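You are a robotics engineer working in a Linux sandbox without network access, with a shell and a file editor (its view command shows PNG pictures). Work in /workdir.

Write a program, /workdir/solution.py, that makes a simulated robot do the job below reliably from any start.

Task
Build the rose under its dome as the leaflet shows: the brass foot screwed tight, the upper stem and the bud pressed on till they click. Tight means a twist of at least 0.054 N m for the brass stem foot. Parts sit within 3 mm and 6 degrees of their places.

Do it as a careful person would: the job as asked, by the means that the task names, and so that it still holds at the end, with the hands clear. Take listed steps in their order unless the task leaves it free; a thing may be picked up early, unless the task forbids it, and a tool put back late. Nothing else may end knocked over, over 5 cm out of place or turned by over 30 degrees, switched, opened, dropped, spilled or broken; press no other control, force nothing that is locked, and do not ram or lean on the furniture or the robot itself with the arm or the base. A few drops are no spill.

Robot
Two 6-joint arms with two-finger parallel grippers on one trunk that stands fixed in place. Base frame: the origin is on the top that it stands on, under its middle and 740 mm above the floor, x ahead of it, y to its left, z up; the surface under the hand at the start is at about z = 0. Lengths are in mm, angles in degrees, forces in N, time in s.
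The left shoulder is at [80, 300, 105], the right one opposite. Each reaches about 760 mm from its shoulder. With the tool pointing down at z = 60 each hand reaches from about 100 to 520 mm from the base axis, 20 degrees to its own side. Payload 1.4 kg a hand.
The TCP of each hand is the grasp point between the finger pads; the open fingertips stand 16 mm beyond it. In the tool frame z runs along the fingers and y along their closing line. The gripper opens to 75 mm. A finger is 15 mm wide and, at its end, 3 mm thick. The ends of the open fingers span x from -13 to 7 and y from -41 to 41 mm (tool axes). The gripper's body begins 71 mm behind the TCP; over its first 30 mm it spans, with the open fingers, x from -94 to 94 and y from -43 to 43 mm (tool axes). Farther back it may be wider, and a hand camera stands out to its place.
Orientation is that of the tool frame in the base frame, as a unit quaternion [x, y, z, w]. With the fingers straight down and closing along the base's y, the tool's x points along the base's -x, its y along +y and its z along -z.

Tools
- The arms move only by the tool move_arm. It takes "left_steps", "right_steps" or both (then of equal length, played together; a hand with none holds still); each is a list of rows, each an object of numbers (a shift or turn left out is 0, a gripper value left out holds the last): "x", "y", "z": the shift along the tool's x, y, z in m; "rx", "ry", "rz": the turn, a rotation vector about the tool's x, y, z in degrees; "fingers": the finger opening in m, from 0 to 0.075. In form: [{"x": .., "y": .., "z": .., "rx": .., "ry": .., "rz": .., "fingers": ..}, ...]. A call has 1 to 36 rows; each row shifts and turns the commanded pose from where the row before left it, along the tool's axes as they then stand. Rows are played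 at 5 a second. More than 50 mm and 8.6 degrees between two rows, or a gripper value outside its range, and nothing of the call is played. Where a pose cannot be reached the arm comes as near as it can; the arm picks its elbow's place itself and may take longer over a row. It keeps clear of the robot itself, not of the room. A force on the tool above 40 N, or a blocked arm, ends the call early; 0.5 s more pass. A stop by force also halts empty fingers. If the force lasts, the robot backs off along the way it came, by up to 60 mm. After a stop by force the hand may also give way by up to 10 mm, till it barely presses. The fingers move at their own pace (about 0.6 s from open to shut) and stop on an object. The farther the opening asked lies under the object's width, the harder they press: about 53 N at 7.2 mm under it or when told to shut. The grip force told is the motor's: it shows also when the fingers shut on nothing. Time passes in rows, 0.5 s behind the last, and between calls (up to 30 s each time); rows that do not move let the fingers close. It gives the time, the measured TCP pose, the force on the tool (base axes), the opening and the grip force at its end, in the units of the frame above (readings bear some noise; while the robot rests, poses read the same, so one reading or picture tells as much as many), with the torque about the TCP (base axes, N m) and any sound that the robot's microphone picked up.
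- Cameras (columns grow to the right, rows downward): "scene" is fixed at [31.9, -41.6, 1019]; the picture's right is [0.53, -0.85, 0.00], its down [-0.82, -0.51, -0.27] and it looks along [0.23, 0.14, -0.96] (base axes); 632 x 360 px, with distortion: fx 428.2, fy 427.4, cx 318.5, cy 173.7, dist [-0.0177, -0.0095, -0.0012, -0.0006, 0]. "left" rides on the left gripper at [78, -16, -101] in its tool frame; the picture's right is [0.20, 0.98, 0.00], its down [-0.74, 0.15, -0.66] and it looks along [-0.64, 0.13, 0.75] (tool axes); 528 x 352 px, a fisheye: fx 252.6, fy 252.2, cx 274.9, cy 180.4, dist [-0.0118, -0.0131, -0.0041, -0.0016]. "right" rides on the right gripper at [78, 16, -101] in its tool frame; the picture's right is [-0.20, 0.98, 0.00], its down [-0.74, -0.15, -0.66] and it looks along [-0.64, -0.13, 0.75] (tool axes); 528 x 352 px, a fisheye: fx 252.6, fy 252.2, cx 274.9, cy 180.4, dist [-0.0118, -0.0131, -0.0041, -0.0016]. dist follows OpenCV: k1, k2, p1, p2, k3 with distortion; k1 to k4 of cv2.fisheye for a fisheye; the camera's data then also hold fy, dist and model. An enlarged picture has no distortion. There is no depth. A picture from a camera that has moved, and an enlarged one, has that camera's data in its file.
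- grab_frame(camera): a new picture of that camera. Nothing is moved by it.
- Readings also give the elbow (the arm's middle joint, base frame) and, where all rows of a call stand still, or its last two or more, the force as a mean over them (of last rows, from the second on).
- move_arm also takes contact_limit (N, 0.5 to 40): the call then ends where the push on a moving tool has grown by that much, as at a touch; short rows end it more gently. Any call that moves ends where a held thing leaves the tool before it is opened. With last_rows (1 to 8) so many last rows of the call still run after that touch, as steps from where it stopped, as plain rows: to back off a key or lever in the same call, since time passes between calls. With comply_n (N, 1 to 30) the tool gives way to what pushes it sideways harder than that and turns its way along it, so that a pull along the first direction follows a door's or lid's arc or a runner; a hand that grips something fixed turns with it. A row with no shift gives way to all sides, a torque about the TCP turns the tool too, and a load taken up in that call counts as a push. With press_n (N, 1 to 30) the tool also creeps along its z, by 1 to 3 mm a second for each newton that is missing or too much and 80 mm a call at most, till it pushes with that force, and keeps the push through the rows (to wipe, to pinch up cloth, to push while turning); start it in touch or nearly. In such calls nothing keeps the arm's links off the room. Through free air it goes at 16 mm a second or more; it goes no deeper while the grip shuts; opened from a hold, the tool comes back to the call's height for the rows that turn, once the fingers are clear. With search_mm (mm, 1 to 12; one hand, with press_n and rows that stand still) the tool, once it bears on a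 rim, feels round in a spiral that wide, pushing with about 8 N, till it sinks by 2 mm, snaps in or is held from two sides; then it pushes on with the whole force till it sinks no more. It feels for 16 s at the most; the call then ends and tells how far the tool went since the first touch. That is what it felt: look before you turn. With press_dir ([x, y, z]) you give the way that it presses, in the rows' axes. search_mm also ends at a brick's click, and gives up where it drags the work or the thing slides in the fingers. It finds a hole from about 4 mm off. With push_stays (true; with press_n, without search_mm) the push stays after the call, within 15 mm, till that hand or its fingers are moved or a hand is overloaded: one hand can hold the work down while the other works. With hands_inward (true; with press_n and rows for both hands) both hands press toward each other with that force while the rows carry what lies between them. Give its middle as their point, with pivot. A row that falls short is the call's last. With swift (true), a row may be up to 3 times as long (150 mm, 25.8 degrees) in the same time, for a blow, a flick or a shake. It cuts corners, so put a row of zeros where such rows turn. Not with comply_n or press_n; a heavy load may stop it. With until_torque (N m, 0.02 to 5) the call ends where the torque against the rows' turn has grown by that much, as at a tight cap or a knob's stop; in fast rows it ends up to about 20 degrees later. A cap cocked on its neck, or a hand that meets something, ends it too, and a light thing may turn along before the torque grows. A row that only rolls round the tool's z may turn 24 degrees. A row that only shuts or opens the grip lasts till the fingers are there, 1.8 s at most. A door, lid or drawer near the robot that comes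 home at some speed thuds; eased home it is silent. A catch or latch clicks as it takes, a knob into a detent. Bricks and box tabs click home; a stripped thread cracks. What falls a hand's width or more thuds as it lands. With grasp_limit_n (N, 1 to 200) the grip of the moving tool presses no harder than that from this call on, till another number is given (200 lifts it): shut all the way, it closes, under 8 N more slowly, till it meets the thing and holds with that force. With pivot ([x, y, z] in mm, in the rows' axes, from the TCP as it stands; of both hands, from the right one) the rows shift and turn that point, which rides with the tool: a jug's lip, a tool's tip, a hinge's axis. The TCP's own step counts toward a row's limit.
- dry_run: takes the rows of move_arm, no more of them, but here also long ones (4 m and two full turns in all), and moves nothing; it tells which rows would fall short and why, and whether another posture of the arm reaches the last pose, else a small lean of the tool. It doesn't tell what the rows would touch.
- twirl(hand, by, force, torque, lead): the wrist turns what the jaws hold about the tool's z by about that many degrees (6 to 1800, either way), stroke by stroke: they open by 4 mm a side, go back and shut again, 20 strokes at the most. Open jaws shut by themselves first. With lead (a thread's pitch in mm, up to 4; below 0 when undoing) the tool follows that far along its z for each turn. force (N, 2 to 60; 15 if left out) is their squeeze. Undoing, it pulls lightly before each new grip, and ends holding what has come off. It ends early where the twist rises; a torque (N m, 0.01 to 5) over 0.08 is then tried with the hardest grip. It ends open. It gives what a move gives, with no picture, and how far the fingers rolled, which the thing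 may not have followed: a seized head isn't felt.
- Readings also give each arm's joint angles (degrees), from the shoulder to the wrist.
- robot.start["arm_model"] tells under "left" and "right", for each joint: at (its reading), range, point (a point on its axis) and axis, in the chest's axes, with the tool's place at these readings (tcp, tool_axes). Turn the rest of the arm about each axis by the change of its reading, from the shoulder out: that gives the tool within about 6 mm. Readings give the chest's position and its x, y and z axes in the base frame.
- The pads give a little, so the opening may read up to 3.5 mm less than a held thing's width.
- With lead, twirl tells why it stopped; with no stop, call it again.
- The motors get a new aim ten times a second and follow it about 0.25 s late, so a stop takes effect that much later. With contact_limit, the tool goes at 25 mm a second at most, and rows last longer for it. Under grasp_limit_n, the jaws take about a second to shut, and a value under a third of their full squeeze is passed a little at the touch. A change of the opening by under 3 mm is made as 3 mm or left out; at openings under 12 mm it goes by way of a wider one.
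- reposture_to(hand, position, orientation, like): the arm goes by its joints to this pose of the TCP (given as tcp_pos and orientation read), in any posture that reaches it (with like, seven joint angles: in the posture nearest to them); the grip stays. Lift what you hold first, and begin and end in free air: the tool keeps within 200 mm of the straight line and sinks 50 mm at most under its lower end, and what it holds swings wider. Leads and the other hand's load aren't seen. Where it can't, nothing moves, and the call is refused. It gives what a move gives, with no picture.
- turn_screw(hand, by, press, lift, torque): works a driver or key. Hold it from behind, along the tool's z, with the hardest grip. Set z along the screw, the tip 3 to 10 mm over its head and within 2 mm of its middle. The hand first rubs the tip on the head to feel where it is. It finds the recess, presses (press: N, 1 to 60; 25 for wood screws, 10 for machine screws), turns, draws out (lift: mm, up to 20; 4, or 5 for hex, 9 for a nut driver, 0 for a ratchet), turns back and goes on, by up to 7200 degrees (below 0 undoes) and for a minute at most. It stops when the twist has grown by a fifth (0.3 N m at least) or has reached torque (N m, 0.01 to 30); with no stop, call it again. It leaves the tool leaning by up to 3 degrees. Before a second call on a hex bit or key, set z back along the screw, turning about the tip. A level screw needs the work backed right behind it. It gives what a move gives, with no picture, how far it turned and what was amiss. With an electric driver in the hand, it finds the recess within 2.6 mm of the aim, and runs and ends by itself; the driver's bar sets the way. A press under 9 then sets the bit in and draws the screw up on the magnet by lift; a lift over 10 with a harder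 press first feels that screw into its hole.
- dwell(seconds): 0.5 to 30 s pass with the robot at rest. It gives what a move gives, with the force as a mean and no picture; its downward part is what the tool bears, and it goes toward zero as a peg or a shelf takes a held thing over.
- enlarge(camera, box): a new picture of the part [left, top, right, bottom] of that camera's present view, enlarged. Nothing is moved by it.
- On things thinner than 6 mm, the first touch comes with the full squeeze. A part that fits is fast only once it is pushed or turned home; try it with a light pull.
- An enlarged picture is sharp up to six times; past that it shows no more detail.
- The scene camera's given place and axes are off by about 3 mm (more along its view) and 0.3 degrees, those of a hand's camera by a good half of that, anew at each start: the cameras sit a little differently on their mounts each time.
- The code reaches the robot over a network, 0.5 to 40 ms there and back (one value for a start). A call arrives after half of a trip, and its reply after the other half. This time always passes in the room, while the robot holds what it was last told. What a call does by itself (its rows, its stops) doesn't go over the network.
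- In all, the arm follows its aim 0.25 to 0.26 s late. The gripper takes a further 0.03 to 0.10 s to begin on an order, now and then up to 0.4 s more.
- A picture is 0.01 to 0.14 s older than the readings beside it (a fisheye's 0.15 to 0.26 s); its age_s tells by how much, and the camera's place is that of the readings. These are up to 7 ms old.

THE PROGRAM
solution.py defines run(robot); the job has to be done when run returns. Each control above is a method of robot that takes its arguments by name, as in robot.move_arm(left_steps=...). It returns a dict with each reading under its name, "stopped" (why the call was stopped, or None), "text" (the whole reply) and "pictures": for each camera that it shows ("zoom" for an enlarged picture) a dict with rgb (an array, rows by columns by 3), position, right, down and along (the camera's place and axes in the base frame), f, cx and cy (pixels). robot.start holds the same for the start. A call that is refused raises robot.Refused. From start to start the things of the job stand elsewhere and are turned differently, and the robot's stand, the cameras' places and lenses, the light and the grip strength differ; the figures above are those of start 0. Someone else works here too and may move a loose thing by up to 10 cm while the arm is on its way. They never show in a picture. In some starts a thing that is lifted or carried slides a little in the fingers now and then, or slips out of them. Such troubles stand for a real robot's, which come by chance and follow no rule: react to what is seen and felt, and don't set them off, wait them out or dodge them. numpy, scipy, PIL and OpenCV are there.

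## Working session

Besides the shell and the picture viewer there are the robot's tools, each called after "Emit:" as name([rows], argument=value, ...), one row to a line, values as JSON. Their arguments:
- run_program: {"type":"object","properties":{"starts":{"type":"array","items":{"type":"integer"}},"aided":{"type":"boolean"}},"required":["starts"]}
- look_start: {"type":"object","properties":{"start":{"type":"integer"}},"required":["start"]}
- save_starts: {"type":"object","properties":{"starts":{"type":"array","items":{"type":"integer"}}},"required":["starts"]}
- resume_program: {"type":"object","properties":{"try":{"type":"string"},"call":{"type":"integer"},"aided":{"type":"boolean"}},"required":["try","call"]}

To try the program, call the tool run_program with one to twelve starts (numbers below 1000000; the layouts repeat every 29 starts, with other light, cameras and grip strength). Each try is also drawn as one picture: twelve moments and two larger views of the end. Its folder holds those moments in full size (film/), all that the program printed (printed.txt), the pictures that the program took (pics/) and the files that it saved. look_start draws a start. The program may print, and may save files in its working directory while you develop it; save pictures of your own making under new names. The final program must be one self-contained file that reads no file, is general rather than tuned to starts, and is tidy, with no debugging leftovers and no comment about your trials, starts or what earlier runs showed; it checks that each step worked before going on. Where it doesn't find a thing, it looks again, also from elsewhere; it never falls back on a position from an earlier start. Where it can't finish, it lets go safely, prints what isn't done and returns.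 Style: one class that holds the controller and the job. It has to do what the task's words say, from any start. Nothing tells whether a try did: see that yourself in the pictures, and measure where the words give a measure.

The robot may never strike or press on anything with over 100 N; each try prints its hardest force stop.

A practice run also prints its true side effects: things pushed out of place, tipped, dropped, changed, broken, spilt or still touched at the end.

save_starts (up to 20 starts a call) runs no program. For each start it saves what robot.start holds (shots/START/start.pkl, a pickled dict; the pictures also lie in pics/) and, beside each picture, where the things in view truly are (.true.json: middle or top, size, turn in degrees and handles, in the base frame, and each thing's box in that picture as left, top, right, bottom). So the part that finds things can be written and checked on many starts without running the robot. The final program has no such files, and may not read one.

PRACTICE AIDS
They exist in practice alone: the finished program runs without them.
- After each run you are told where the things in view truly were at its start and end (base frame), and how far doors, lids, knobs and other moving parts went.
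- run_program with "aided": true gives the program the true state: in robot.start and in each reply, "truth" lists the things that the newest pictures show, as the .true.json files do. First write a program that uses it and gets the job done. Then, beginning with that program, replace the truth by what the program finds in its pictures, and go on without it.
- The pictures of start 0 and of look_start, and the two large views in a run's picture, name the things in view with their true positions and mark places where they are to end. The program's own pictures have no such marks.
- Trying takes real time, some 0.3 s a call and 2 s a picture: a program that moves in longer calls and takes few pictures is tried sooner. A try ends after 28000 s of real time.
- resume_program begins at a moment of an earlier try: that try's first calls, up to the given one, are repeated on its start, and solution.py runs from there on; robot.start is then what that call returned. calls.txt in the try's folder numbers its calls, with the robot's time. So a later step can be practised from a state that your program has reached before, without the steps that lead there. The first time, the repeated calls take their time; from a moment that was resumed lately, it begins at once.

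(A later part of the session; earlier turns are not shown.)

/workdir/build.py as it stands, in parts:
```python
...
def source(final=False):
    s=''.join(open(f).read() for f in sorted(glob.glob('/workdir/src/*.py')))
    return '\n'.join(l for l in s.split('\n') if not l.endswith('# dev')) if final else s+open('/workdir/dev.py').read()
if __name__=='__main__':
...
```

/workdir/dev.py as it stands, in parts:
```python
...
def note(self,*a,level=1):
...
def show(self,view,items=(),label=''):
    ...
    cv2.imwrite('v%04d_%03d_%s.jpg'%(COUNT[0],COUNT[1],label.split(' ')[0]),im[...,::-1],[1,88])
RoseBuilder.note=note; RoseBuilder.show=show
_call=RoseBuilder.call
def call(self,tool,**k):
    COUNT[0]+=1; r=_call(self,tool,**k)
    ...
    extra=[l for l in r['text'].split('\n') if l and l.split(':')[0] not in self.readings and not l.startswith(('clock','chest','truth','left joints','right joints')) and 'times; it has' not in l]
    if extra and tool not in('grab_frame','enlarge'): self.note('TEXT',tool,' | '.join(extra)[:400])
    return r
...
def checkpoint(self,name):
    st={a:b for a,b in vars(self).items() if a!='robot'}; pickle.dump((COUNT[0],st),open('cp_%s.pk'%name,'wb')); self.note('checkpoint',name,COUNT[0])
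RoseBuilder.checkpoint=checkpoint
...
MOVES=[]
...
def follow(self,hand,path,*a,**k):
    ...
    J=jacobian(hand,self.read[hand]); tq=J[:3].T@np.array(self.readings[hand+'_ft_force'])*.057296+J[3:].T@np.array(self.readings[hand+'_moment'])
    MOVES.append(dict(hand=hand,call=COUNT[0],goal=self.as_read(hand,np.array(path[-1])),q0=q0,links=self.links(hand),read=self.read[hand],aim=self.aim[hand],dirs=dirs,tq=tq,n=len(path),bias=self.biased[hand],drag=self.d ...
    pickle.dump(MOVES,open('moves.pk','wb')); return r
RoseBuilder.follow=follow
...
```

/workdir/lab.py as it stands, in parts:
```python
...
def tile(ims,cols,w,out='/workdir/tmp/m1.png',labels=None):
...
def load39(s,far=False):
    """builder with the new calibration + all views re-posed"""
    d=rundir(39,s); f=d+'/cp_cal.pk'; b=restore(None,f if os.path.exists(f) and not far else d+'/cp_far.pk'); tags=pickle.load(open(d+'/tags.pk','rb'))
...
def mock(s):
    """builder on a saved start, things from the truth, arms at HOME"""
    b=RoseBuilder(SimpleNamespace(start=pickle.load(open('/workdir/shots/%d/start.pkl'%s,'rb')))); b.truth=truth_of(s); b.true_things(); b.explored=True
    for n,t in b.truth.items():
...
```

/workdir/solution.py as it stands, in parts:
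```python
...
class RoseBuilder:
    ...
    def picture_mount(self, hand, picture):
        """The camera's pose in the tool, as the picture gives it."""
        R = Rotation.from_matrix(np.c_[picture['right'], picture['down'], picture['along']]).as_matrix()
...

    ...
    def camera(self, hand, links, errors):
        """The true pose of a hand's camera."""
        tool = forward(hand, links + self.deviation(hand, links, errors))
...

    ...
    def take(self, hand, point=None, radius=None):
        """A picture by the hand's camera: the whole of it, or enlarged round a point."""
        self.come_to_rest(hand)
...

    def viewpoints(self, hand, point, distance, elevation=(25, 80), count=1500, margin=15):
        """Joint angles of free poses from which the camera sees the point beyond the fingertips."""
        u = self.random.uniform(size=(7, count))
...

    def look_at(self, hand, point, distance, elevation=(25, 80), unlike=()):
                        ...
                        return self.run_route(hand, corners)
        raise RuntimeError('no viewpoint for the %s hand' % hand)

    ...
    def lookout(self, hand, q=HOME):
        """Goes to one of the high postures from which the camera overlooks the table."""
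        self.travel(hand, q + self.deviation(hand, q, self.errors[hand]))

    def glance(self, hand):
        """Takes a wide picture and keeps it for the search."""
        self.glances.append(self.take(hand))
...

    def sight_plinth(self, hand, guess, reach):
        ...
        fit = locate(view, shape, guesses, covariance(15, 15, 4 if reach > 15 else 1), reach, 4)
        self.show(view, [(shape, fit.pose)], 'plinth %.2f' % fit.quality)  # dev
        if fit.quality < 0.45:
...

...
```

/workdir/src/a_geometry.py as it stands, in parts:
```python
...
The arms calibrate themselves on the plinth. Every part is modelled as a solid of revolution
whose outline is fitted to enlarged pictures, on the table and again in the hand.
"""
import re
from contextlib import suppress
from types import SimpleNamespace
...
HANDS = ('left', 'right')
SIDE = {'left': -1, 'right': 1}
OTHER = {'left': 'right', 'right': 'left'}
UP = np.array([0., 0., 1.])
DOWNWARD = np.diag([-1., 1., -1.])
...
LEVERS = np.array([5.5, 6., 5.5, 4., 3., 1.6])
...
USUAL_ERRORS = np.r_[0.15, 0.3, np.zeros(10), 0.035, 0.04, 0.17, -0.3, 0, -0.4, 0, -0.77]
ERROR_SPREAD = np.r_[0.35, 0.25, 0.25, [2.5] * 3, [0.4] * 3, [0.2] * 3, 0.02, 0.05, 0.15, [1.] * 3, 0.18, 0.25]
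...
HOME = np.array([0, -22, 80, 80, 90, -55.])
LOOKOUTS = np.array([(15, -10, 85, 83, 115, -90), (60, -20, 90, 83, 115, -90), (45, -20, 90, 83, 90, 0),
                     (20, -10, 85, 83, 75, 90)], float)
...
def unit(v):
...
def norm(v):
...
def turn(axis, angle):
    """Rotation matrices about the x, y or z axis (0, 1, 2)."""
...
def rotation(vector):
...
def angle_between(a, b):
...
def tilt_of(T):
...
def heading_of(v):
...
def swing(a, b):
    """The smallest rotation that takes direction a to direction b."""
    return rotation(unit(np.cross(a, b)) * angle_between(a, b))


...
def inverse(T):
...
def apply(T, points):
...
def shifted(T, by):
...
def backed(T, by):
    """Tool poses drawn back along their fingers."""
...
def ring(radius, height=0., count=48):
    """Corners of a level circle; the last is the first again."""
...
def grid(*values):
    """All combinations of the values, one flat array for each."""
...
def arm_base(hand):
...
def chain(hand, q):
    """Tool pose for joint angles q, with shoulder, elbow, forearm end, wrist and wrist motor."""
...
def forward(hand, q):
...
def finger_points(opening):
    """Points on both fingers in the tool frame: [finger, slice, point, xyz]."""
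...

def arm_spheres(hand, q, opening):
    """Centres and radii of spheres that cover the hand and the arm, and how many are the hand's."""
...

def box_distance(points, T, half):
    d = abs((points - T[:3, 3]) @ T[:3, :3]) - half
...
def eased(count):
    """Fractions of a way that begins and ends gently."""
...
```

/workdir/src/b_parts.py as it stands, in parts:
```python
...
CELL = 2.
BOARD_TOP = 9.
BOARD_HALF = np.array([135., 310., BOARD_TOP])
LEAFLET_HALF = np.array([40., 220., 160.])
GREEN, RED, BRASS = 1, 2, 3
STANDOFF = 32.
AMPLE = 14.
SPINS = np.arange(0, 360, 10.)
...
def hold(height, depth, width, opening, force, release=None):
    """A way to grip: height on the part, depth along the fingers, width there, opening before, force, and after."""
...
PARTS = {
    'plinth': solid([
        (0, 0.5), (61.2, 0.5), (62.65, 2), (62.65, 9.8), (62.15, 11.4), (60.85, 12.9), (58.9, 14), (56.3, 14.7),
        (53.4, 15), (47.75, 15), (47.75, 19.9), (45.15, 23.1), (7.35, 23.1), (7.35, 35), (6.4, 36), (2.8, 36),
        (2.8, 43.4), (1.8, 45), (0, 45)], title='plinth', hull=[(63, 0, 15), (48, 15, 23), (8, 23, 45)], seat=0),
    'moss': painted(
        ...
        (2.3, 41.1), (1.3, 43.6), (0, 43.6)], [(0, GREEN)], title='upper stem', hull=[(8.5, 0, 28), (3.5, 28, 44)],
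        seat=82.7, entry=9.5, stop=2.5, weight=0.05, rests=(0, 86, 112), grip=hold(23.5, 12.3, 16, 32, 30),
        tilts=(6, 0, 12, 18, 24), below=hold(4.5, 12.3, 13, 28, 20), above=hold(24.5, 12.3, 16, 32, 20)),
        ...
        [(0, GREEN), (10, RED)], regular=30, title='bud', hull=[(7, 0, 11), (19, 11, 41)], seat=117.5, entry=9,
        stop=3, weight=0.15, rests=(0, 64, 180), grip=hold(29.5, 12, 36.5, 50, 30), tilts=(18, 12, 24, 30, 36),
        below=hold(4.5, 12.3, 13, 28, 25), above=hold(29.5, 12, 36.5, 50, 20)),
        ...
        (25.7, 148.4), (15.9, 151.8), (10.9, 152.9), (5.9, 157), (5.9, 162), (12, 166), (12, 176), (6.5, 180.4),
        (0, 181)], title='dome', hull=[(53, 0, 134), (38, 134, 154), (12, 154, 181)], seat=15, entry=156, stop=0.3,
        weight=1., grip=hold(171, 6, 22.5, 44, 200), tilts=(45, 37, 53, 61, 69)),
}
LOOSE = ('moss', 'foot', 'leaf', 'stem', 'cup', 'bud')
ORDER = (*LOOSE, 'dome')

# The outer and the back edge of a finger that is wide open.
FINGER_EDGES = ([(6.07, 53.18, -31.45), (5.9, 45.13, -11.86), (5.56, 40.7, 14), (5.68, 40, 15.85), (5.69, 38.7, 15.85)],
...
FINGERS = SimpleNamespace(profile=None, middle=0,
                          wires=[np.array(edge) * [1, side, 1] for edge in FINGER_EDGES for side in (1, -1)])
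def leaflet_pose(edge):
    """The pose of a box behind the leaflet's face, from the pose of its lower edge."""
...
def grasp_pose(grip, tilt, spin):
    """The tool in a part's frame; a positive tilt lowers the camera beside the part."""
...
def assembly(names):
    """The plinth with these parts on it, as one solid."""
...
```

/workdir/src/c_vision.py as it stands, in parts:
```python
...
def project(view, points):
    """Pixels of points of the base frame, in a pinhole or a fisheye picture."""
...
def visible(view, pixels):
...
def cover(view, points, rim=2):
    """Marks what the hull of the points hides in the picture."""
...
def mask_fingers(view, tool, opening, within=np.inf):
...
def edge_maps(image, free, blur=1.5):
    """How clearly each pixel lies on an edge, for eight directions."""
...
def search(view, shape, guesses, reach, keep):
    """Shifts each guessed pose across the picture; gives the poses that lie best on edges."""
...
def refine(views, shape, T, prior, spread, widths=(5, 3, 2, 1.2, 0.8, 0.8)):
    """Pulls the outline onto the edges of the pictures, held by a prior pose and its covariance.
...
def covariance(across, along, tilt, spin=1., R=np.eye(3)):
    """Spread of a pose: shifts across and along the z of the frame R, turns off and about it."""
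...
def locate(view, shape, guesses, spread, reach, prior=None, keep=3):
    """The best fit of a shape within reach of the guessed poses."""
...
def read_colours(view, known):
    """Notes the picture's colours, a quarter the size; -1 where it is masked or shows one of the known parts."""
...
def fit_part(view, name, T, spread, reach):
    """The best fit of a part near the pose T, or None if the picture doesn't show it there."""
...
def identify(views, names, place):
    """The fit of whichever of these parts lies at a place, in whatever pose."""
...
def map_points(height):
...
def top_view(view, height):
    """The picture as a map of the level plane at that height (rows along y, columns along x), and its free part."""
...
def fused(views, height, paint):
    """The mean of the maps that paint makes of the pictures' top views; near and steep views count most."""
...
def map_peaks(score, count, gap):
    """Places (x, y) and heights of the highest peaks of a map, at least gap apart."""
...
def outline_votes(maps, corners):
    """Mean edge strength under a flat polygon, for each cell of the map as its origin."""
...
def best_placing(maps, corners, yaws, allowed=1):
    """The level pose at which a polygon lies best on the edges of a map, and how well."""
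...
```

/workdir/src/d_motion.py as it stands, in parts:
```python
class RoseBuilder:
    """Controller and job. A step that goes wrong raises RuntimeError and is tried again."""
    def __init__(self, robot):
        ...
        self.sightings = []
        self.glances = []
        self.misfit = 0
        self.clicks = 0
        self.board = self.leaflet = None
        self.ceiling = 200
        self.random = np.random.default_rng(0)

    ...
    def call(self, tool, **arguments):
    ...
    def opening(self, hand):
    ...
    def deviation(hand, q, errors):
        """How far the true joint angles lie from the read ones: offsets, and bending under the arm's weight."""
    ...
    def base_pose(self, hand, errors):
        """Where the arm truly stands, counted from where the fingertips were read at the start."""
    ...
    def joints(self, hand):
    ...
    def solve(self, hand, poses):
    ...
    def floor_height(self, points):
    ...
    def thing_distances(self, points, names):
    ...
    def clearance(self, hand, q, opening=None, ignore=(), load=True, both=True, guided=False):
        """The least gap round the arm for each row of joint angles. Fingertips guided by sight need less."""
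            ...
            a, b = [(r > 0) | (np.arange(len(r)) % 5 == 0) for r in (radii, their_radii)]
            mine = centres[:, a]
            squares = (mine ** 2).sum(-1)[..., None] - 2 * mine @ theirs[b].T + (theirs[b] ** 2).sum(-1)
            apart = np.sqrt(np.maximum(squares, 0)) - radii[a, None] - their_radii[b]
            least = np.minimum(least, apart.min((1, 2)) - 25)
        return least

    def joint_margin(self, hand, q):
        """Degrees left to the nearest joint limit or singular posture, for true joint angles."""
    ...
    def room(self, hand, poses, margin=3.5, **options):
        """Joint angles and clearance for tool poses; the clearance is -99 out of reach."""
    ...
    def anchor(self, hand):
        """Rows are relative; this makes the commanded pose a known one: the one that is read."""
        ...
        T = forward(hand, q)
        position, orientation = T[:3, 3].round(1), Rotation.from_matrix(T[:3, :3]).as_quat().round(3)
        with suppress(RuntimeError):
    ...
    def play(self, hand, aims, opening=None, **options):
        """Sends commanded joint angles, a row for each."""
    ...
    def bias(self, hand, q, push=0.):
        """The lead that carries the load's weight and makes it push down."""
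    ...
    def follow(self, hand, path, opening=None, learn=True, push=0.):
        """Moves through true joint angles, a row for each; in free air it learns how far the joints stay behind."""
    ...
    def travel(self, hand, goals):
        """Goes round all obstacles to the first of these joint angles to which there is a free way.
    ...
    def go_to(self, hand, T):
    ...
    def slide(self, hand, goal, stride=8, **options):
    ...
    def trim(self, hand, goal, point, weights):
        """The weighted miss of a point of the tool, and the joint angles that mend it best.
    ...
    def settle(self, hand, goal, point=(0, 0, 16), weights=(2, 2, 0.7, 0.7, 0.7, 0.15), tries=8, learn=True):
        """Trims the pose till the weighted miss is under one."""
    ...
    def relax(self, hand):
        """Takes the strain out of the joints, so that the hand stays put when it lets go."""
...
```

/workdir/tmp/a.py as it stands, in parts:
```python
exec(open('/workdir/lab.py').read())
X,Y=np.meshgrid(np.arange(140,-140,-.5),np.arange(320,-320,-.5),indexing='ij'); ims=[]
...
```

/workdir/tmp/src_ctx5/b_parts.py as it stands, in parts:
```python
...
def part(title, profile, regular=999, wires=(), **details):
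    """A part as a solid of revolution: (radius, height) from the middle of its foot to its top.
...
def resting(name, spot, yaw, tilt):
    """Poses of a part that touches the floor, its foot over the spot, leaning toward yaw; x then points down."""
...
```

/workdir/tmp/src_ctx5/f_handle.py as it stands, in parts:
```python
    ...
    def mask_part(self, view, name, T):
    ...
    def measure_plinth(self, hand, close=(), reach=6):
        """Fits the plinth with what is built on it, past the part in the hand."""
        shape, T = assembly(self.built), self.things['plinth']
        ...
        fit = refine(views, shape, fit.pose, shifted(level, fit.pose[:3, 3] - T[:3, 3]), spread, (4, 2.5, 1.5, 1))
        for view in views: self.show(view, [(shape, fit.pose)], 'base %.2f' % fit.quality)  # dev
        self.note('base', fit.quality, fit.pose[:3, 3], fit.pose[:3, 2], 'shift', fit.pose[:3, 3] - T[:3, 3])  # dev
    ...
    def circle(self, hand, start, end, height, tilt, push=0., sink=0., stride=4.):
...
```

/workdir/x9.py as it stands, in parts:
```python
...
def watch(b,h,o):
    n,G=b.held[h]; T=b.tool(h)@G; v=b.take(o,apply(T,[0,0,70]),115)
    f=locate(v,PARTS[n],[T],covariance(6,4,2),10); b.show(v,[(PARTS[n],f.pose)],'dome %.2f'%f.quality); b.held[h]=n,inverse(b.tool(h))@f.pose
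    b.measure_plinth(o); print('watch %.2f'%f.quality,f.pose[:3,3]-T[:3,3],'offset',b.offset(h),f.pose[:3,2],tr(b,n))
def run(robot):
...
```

View /workdir/tmp/m1.png

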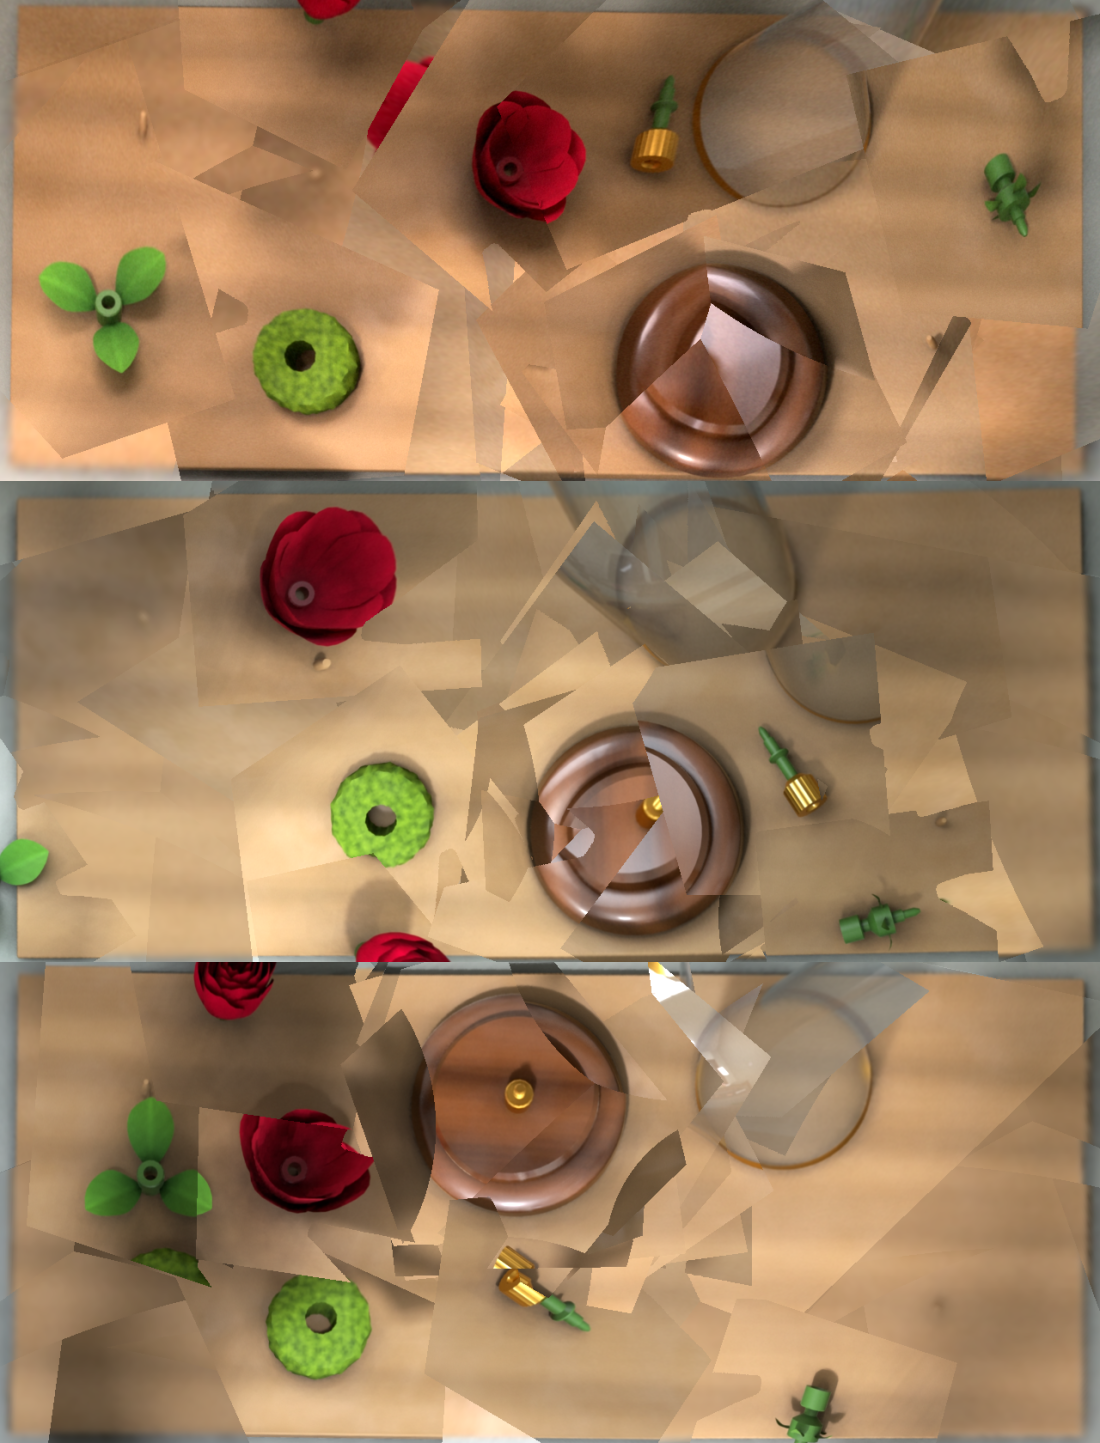

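```bash
cd /workdir && python - <<'E'
import re
p='src/a_geometry.py'; s=open(p).read()
old=s[s.index("def arm_spheres("):s.index("def box_distance(")]
new='''def hand_spheres(hand, opening):
    """Centres and radii of points and spheres that cover the hand, in the tool frame."""
    fingers = finger_points(opening).reshape(-1, 3)
    body = [(x, y, -82, 14) for x in (-82, -44, -6) for y in (-36, 0, 36)]
    body += [(-44, 0, -115, 32), (-44, 0, -145, 32), (15, 0, -118, 9), (40, 8 * SIDE[hand], -116, 9),
             (62, 12 * SIDE[hand], -114, 9), (86, 17 * SIDE[hand], -110, 21)]
    spheres = np.r_[np.c_[fingers, np.zeros(len(fingers))], body]
    return spheres[:, :3], spheres[:, 3]


def arm_spheres(hand, q, opening):
    """Centres and radii of spheres that cover the hand and the arm, and how many are the hand's."""
    T, (shoulder, elbow, forearm, wrist, motor) = chain(hand, q)
    local, radii = hand_spheres(hand, opening)
    links = [(wrist, 36), (motor, 40), (forearm, 42)]
    links += [(forearm + (elbow - forearm) * t, 45) for t in (0.2, 0.4, 0.6, 0.8, 1)]
    links += [(elbow + (shoulder - elbow) * t, 42) for t in (0.2, 0.4, 0.6, 0.8, 1)]
    centres = np.concatenate([apply(T, local), np.stack([p for p, _ in links], -2)], -2)
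    return centres, np.r_[radii, [r for _, r in links]], len(local)


def sphere_gap(a, a_radii, b, b_radii):
    """The least gap between two sets of spheres."""
    squares = (a * a).sum(-1)[..., None] - 2 * a @ np.swapaxes(b, -1, -2) + (b * b).sum(-1)[..., None, :]
    return (np.sqrt(np.maximum(squares, 0)) - a_radii[:, None] - b_radii).min((-1, -2))


'''
open(p,'w').write(s.replace(old,new))
p='src/d_motion.py'; s=open(p).read()
old=s[s.index("            mine = centres[:, a]\n"):s.index("        return least\n")]
s=s.replace(old,"            least = np.minimum(least, sphere_gap(centres[:, a], radii[a], theirs[b], their_radii[b]) - 25)\n")
s=s.replace("        self.glances = []\n","        self.glances = []\n        self.false_places = []\n")
s=s.replace("        self.ceiling = 200\n","        self.ceiling = ABOVE_DOME\n")
open(p,'w').write(s)
p='src/b_parts.py'; s=open(p).read()
s=s.replace("LEAFLET_HALF =","BOARD_PEGS = np.array([(60, 235), (40, 136), (-60, -226)], float)\nLEAFLET_HALF =")
s=s.replace("STANDOFF = 32.\n","ABOVE_DOME = 200.\nABOVE_PARTS = 60.\nSTANDOFF = 32.\nLIFT = 42.\n")
s=s.replace("seat=82.7, entry=9.5, stop=2.5,","seat=82.7, entry=9.5, stop=2,").replace("        stop=3, weight=0.15","        stop=2, weight=0.15").replace("entry=156, stop=0.3","entry=156, stop=1.2")
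s=s.replace("ORDER = (*LOOSE, 'dome')\n","ORDER = (*LOOSE, 'dome')\nCLICKING = ('stem', 'bud')\n")
open(p,'w').write(s)
E
cat > src/e_look.py <<'E'

    # ---- Pictures ----

    def picture_mount(self, hand, picture):
        """The camera's pose in the tool, as the picture gives it."""
        R = Rotation.from_matrix(np.c_[picture['right'], picture['down'], picture['along']]).as_matrix()
        return inverse(forward(hand, self.read[hand])) @ pose(R, picture['position'])

    @staticmethod
    def picture_view(picture, camera):
        """A picture with its camera's data, and a mask of what is free to be used."""
        image = cv2.GaussianBlur(np.sqrt(np.asarray(picture['rgb'], np.float32)), (0, 0), 0.8)
        view = SimpleNamespace(image=image, free=np.zeros(image.shape[:2], np.float32), edges=None, paints=None,
                               pose=camera, f=picture['f'], centre=np.array([picture['cx'], picture['cy']]), dist=None)
        view.free[3:-3, 3:-3] = 1
        if picture.get('model') == 'fisheye':
            view.dist, (v, u) = np.array(picture['dist']), np.indices(view.free.shape)
            view.free[(v > 265) | (np.hypot(u - view.centre[0], v - view.centre[1]) > view.f)] = 0
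        return view

    def camera(self, hand, links, errors):
        """The true pose of a hand's camera."""
        tool = self.base_pose(hand, errors) @ forward(hand, links + self.deviation(hand, links, errors))
        return tool @ self.mount[hand] @ pose(rotation(errors[9:12]), errors[6:9])

    def come_to_rest(self, hand):
        for _ in range(4):
            before = self.read[hand]
            if self.resting[hand]:
                return
            self.call('dwell', seconds=0.5)
            self.resting[hand] = abs(self.read[hand] - before).max() < 0.15

    def aimed_lens(self, hand):
        self.lens[hand].pose = self.camera(hand, self.links(hand), self.errors[hand])
        return self.lens[hand]

    def in_sight(self, hand, point):
        lens = self.aimed_lens(hand)
        return visible(lens, project(lens, point[None]))[0]

    def take(self, hand, point=None, radius=None, masked=True):
        """A picture by the hand's camera: the whole of it, or enlarged round a point."""
        self.come_to_rest(hand)
        lens, links = self.aimed_lens(hand), self.links(hand)
        distance = np.inf if point is None else norm(point - lens.pose[:3, 3])
        if point is None:
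            picture = self.call('grab_frame', camera=hand)['pictures'][hand]
        else:
            half, size = max(36, lens.f * np.arctan(radius / distance)), np.array(lens.free.shape[::-1])
            middle = np.clip(project(lens, point), 30, size - 30)
            box = np.r_[np.maximum(middle - half, 0), np.minimum(middle + half, size)]
            picture = self.call('enlarge', camera=hand, box=[int(v) for v in box])['pictures']['zoom']
        view = self.picture_view(picture, lens.pose)
        view.hand, view.links = hand, links
        if masked:
            mask_fingers(view, self.tool(hand), self.opening(hand))
            self.mask_arm(view, OTHER[hand], distance)
        return view

    def mask_arm(self, view, hand, within):
        """Masks what of an arm is within that distance of the camera."""
        mask_fingers(view, self.tool(hand), self.opening(hand), within)
        centres, radii, _ = self.spheres(hand, self.joints(hand), self.opening(hand), None)
        for centre, radius in zip(centres, radii):
            if radius and norm(centre - view.pose[:3, 3]) < within:
                cover(view, centre + ring(radius, 0, 12) @ swing(UP, centre - view.pose[:3, 3]).T)

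    def glance(self, hand):
        """Takes a wide picture and keeps it for the search."""
        self.glances.append(self.take(hand))
        return self.glances[-1]

    def close_up(self, hand, name, T, reach):
        shape = PARTS[name]
        view = self.take(hand, apply(T, [0, 0, shape.middle]), np.hypot(shape.radius, shape.middle) + reach)
        read_colours(view, {other: U for other, U in self.things.items() if other != name})
        return view

    def viewpoints(self, hand, point, distance, elevation, count=2000):
        """Joint angles of free poses from which the camera sees the point beyond the fingertips."""
        u = self.random.uniform(size=(7, count))
        R = (turn(2, heading_of(point - arm_base(hand)) + 50 * u[0] - 25) @ turn(1, 10 - 75 * u[1])
             @ turn(0, 60 * u[2] - 30) @ DOWNWARD @ turn(2, 200 * u[3] - 100))
        ray = unit(np.c_[0.5 * u[4] - 0.25, -0.22 - 0.25 * u[5], np.ones(count)]) @ self.mount[hand][:3, :3].T
        seen = self.mount[hand][:3, 3] + ray * (distance[0] + (distance[1] - distance[0]) * u[6])[:, None]
        poses = pose(R, point - (R @ seen[..., None])[..., 0])
        steep = 90 - angle_between((R @ ray[..., None])[..., 0], -UP)
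        q, gap = self.room(hand, poses[(steep > elevation[0]) & (steep < elevation[1])], margin=5)
        return q[gap > 15]

    def look_at(self, hand, point, distance, elevation=(25, 80), unlike=()):
        """Moves to a near viewpoint with a clear view, or to one whose joint angles differ most from those given."""
        for stretch in (1, 1.3, 1.7, 2.2):
            q = self.viewpoints(hand, point, np.array(distance) * stretch, elevation)
            if len(q) > 5:
                cost = norm((q - self.joints(hand)) * LEVERS)
                if len(unlike):
                    cost = 0.02 * cost - norm((q[:, None] - np.array(unlike)) * [2, 1.5, 1.5, 1, 1, 0.6]).min(1)
                eyes = (self.tool(hand, q) @ self.mount[hand])[:, None, :3, 3]
                sight = point + (eyes - point) * np.linspace(0.25, 1, 10)[:, None]
                others = [name for name, T in self.things.items() if norm(T[:2, 3] - point[:2]) > 10]
                cost += 40 * np.maximum(20 - self.thing_distances(sight, others).min(1), 0)
                return self.travel(hand, q[np.argsort(cost)[:4]])
        raise RuntimeError('no viewpoint for the %s hand' % hand)

    def lookout(self, hand, q=HOME):
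        """Goes to one of the high postures from which the camera overlooks the table."""
        if abs(self.read[hand] - q).max() > 3:
            self.travel(hand, [q + self.deviation(hand, q, self.errors[hand])])

    # ---- Calibration ----

    def measure_mount(self, hand):
        """Finds the camera's place on the hand from the outline of the open fingers."""
        self.grip(hand, 75)
        for q in (HOME, *LOOKOUTS):
            self.lookout(hand, q)
            view = self.take(hand, apply(self.tool(hand), [0, 0, 4]), 52, masked=False)
            fit = locate(view, FINGERS, [self.tool(hand)], covariance(2.5, 2.5, 0.15, 0.15), 6)
            self.show(view, [(FINGERS, fit.pose)], 'fingers %.2f' % fit.quality)  # dev
            if fit.quality > 0.6:
                self.mount[hand] = inverse(fit.pose) @ view.pose
                break
        self.grip(hand, 30)

    def sight_plinth(self, hand, guess, reach):
        """Fits the plinth in an enlarged picture; tells whether it is there. The survey calibrates with each fit."""
        view = self.take(hand, apply(guess, [0, 0, 20]), 72 + reach)
        self.mask_built(view, guess)
        eye, ray, guesses = view.pose[:3, 3], guess[:3, 3] - view.pose[:3, 3], []
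        for slip in (0, -2.5, 2.5, -5, 5, -7.5, 7.5) if reach > 15 and self.ceiling else (0,):
            R = rotation(slip * unit(np.cross(ray, UP)))
            guesses.append(pose(R.T, eye + ray * ray[2] / min((R @ ray)[2], ray[2] / 2)))
        fit = locate(view, PARTS['plinth'], guesses, covariance(15, 15, 4 if len(guesses) > 1 else 1), reach, keep=4)
        self.show(view, [(PARTS['plinth'], fit.pose)], 'plinth %.2f' % fit.quality)  # dev
        if fit.quality < 0.43 or fit.shown < 0.5:
            return False
        self.set_plinth(fit.pose)
        if self.ceiling:
            spot, misfit = self.sightings[-1].spot if self.sightings else 0, self.misfit
            self.sightings.append(SimpleNamespace(hand=hand, links=view.links, spot=spot,
                                                  seen=inverse(view.pose) @ fit.pose))
            self.calibrate()
            if self.misfit > misfit + 15 and len(self.sightings) > 1:
                self.sightings[-1].spot += 1
                self.calibrate()
        return True

    def calibrate(self):
        """Finds joint offsets, camera mounts and bending such that all sightings show a level plinth on its spots."""
        spots, groups = self.sightings[-1].spot + 1, []
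        for hand in HANDS:
            own = [(s.links, s.seen, s.spot) for s in self.sightings if s.hand == hand]
            if own:
                groups.append((hand, *map(np.array, zip(*own))))

        def misses(x):
            errors = dict(zip(HANDS, USUAL_ERRORS + x[:40].reshape(2, 20) * ERROR_SPREAD))
            places = np.c_[x[40:].reshape(-1, 2), np.full(spots, BOARD_TOP + 20)]
            out = [x[:40]]
            for hand, links, seen, spot in groups:
                T = self.camera(hand, links, errors[hand]) @ seen
                noise = 0.2 + norm(seen[:, :3, 3])[:, None] / 700
                out.append(((T[:, :3, 3] + 20 * T[:, :3, 2] - places[spot]) / noise).ravel())
                out.append((np.degrees(T[:, :2, 2]) / 0.2).ravel())
            return np.concatenate(out)

        start = least_squares(misses, np.r_[np.zeros(40), np.tile(self.things['plinth'][:2, 3], spots)], max_nfev=4)
        found = least_squares(misses, start.x, loss='soft_l1', f_scale=2, ftol=1e-4)
        self.note('calibration', len(self.sightings), 'spots', spots, 'cost', found.cost, 'max', abs(found.fun[40:]).max(), found.x[3:6] * 2.5, found.x[23:26] * 2.5, found.x[-2:], level=2)  # dev
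        self.errors, self.misfit = dict(zip(HANDS, USUAL_ERRORS + found.x[:40].reshape(2, 20) * ERROR_SPREAD)), found.cost
        self.base = {hand: self.base_pose(hand, self.errors[hand]) for hand in HANDS}
        self.set_plinth(pose(None, [*found.x[-2:], BOARD_TOP]))
        for view in self.glances:
            view.pose = self.camera(view.hand, view.links, self.errors[view.hand])

    def study_plinth(self, hand, distance):
        """Looks at the plinth from two postures that differ most from those before."""
        self.lookout(OTHER[hand])
        sighted = 0
        for _ in range(5):
            known = [s.links for s in self.sightings if s.hand == hand]
            self.look_at(hand, apply(self.things['plinth'], [0, 0, 20]), distance, unlike=known)
            reach = 25 if len(known) < 4 else 10
            sighted += self.sight_plinth(hand, self.things['plinth'], reach) or self.seek_plinth(hand)
            if sighted > 1 and len(known) > 2:
                return

    # ---- Measuring ----

    def set_plinth(self, T):
        for name in ['plinth', *self.built]:
            self.things[name] = T @ pose(None, [0, 0, PARTS[name].seat])

    def mask_built(self, view, T):
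        for name in self.built:
            if name != 'dome':
                mask_part(view, name, T @ pose(None, [0, 0, PARTS[name].seat]))

    def lose(self, name):
        """Gives up the belief in a thing's place."""
        self.things.pop(name, None)
        raise RuntimeError('the %s is not where it was' % PARTS[name].title)

    def measure(self, hand, name, reach, spread):
        """Fits a part once more from where the hand is."""
        T = self.things[name]
        view = self.close_up(hand, name, T, reach + 5)
        fit = fit_part(view, name, T, spread, reach)
        self.report('measure', name, view, fit, T)  # dev
        if fit is None:
            self.lose(name)
        self.things[name] = fit.pose

    def measure_load(self, hand, eye, slack=1.):
        """Fits the part in a hand, in a picture by this or the other hand; gives the picture."""
        load = self.held[hand]
        self.come_to_rest(hand)
        for slack in (slack, 3):
            tool = self.tool(hand)
            view = self.close_up(eye, load.name, tool @ load.pose, 10 + 4 * slack)
            sizes = [3, 1, 3, 1.5, 6, 1.5] if eye == hand else [6, 6, 6, 2, 2, 2]
            A = np.kron(np.eye(2), tool[:3, :3]) * sizes * slack
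            fit = fit_part(view, load.name, tool @ load.pose, A @ A.T, 2 + 2 * sizes[0] * slack)
            self.report('load', load.name, view, fit, tool @ load.pose)  # dev
            if fit:
                load.pose = inverse(tool) @ fit.pose
                return view
        if self.grip(hand, 0, load.grip.force) < load.grip.width - 4.5:
            self.held[hand] = None
        load.worn += 1
        raise RuntimeError('the %s is not seen in the hand' % PARTS[load.name].title)

    def measure_plinth(self, hand, close=(), reach=6):
        """Fits the plinth with what is built on it, past the part in the hand."""
        shape, T, load = assembly(self.built), self.things['plinth'], self.held[hand]
        views = [self.take(hand, apply(T, [0, 0, 25]), 72 + reach), *close]
        for view in views if load else ():
            mask_part(view, load.name, self.tool(hand) @ load.pose)
            view.edges = None
        level, spread = pose(None, T[:3, 3]), covariance(reach, 3, 0.4)
        fit = locate(views[0], shape, [level], spread, reach)
        self.note('base', fit.quality, fit.shown, fit.pose[:3, 3] - T[:3, 3])  # dev
        if fit.quality < 0.3:
            self.show(views[0], [(shape, fit.pose)], 'nobase %.2f' % fit.quality)  # dev
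            self.lose('plinth')
        fit = refine(views, shape, fit.pose, shifted(level, fit.pose[:3, 3] - T[:3, 3]), spread, (4, 2.5, 1.5, 1))
        for view in views: self.show(view, [(shape, fit.pose)], 'base %.2f' % fit.quality)  # dev
        self.set_plinth(fit.pose)
E
cat > src/f_find.py <<'E'

    # ---- Finding things ----

    def survey(self):
        """Calibrates both arms, and finds the furniture and all things."""
        if self.board is None:
            for hand in HANDS:
                self.lookout(OTHER[hand])
                self.measure_mount(hand)
                for q in (*LOOKOUTS, HOME):
                    self.lookout(hand, q)
                    self.seek_plinth(hand)
            self.find('plinth')
            for hand in HANDS:
                self.study_plinth(hand, (280, 380))
            self.find_furniture()
        self.find('dome')
        self.ceiling = ABOVE_PARTS
        for hand in HANDS:
            self.study_plinth(hand, (160, 230))
        self.seek_parts(self.glances)
        self.ceiling = 0

    def find_furniture(self):
        """Finds the board and the leaflet's lower edge by their outlines."""
        corners = BOARD_HALF * [(1, 1, 0), (1, -1, 0), (-1, -1, 0), (-1, 1, 0), (1, 1, 0)]
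        board, strength = best_placing(fused(self.glances, BOARD_TOP, edge_maps), corners, np.arange(-15, 15.1, 0.75))
        beyond = apply(inverse(board), map_points(0))[..., 0] > BOARD_HALF[0] + 10
        edge, strength2 = best_placing(fused(self.glances, 1, edge_maps), np.array([(0, -210., 0), (0, 210, 0)]),
                                       np.arange(-9, 9.1, 0.75), beyond)
        self.note('furniture', board[:3, 3], strength, edge[:3, 3], strength2)  # dev
        if min(strength, strength2) < 0.2:
            raise RuntimeError('board and leaflet were not found')
        self.board, self.leaflet = board, leaflet_pose(edge)

    def seek_plinth(self, hand):
        """Sights the plinth where a wide picture shows a large circle."""
        maps = edge_maps(*top_view(self.glance(hand), 16))
        votes = np.max([outline_votes(maps, ring(r)) for r in range(52, 77, 4)], 0)
        known = self.things.get('plinth')
        return any(self.sight_plinth(hand, pose(None, [*place, BOARD_TOP]), 35)
                   for place, strength in map_peaks(votes, 2, 60)
                   if strength > 0.28 and (known is None or norm(place - known[:2, 3]) < 150))

    def seek_dome(self, hand):
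        """Fits the dome where a wide picture shows brass at the height of its knob."""
        brass = fused([self.glance(hand)], 180, colours)[BRASS - 1]
        for place, strength in map_peaks(cv2.GaussianBlur(brass, (0, 0), 8 / CELL), 3, 40):
            if strength > 0.08:
                T = pose(None, [*place, self.floor_height([*place, 0])])
                view = self.close_up(hand, 'dome', T, 20)
                fit = locate(view, PARTS['dome'], [T], covariance(12, 1.5, 0.7), 20, T)
                self.report('dome %.2f' % strength, 'dome', view, fit, T)  # dev
                if fit.quality > 0.42 and fit.shown > 0.5:
                    self.things['dome'] = fit.pose
                    return True
        return False

    def unexplained(self, views):
        """The place where the pictures show most of the parts' colours apart from the known things, or None."""
        face = [(-LEAFLET_HALF[0], y, z) for y in (-230, 230) for z in (38 - LEAFLET_HALF[2], LEAFLET_HALF[2])]
        brass = {'dome': np.r_[ring(20, 150), ring(20, 186)], 'plinth': np.r_[ring(14, 20), ring(14, 50)]}
        for view in views:
            cover(view, apply(self.leaflet, face))
            for name, T in self.things.items():
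                if name in brass:
                    cover(view, apply(T, brass[name]))
                else:
                    mask_part(view, name, T)
        score = cv2.GaussianBlur(fused(views, 16, colours).sum(0), (0, 0), 14 / CELL)
        for place, strength in map_peaks(score, 12, 35):
            if strength > 0.08 and all(norm(place - false) > 25 for false in self.false_places):
                self.note('blob', place, strength)  # dev
                return place
        return None

    def inspect(self, place):
        """Looks at what lies at a place, from above and from the side; notes it if it is a loose part."""
        point, views = np.r_[place, self.floor_height([*place, 0]) + 12], []
        for hand in sorted(HANDS, key=lambda hand: norm(point - arm_base(hand))):
            self.lookout(OTHER[hand])
            for elevation in ((55, 85), (20, 45)):
                if len(views) < 2 and len(self.viewpoints(hand, point, (160, 300), elevation)) > 20:
                    self.look_at(hand, point, (160, 220), elevation)
                    views.append(self.take(hand, point, 62))
                    read_colours(views[-1], {n: T for n, T in self.things.items() if n in self.built})
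            if len(views) > 1:
                break
        fit = views and identify(views, [name for name in LOOSE if name not in self.built], point - 12 * UP)
        for view in views: self.report('inspect', fit.name, view, fit, pose(None, point))  # dev
        if not fit or fit.likeness < 0.6:
            return self.false_places.append(place)
        T = fit.pose
        if tilt_of(T) < (3 if fit.name == 'leaf' else 6):
            middle = apply(T, [0, 0, PARTS[fit.name].middle])
            T = pose(swing(T[:3, 2], UP) @ T[:3, :3], middle - PARTS[fit.name].middle * UP)
        self.things[fit.name] = T

    def seek_parts(self, views):
        """Inspects each place that the pictures leave unexplained."""
        for _ in range(12):
            place = self.unexplained(views)
            if place is None:
                return
            self.inspect(place)
            for view in views:
                cover(view, np.r_[ring(22, 5), ring(22, 25)] + [*place, 0])

    def seek(self, hand, name):
        """Looks for a thing from where the hand is; tells whether it is known then."""
        if name in LOOSE:
            self.seek_parts([self.take(hand)])
            return name in self.things
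        return self.seek_dome(hand) if name == 'dome' else self.seek_plinth(hand)

    def find(self, name):
        """Looks for a thing that isn't known: from where the hands are, from the lookouts, and all over from near."""
        if name in self.things or any(self.seek(hand, name) for hand in HANDS):
            return
        ceiling = self.ceiling
        self.ceiling = max(ceiling, ABOVE_PARTS if name in LOOSE else ABOVE_DOME if name == 'dome' else 170)
        try:
            for q, hand in product((HOME, *LOOKOUTS), HANDS):
                self.lookout(OTHER[hand])
                self.lookout(hand, q)
                if self.seek(hand, name):
                    return
            self.false_places = []
            for y, x in product((0, 150, 300, 450, -150, -300, -450), (180, 320, 460)):
                hand = HANDS[y < 0]
                self.lookout(OTHER[hand])
                with suppress(RuntimeError):
                    self.look_at(hand, np.array([x, y, 20.]), (240, 320), (40, 85))
                if self.seek(hand, name):
                    return
        finally:
            self.ceiling = ceiling
        raise RuntimeError('the %s was not found' % PARTS[name].title)

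    def refresh(self):
        """Brings both hands home and looks whether a part has turned up at a new place."""
        for hand in HANDS:
            self.lookout(hand)
        self.seek_parts([self.take(hand) for hand in HANDS])

    def watch(self, eye):
        """A resting hand checks that dome and plinth stand where they were seen."""
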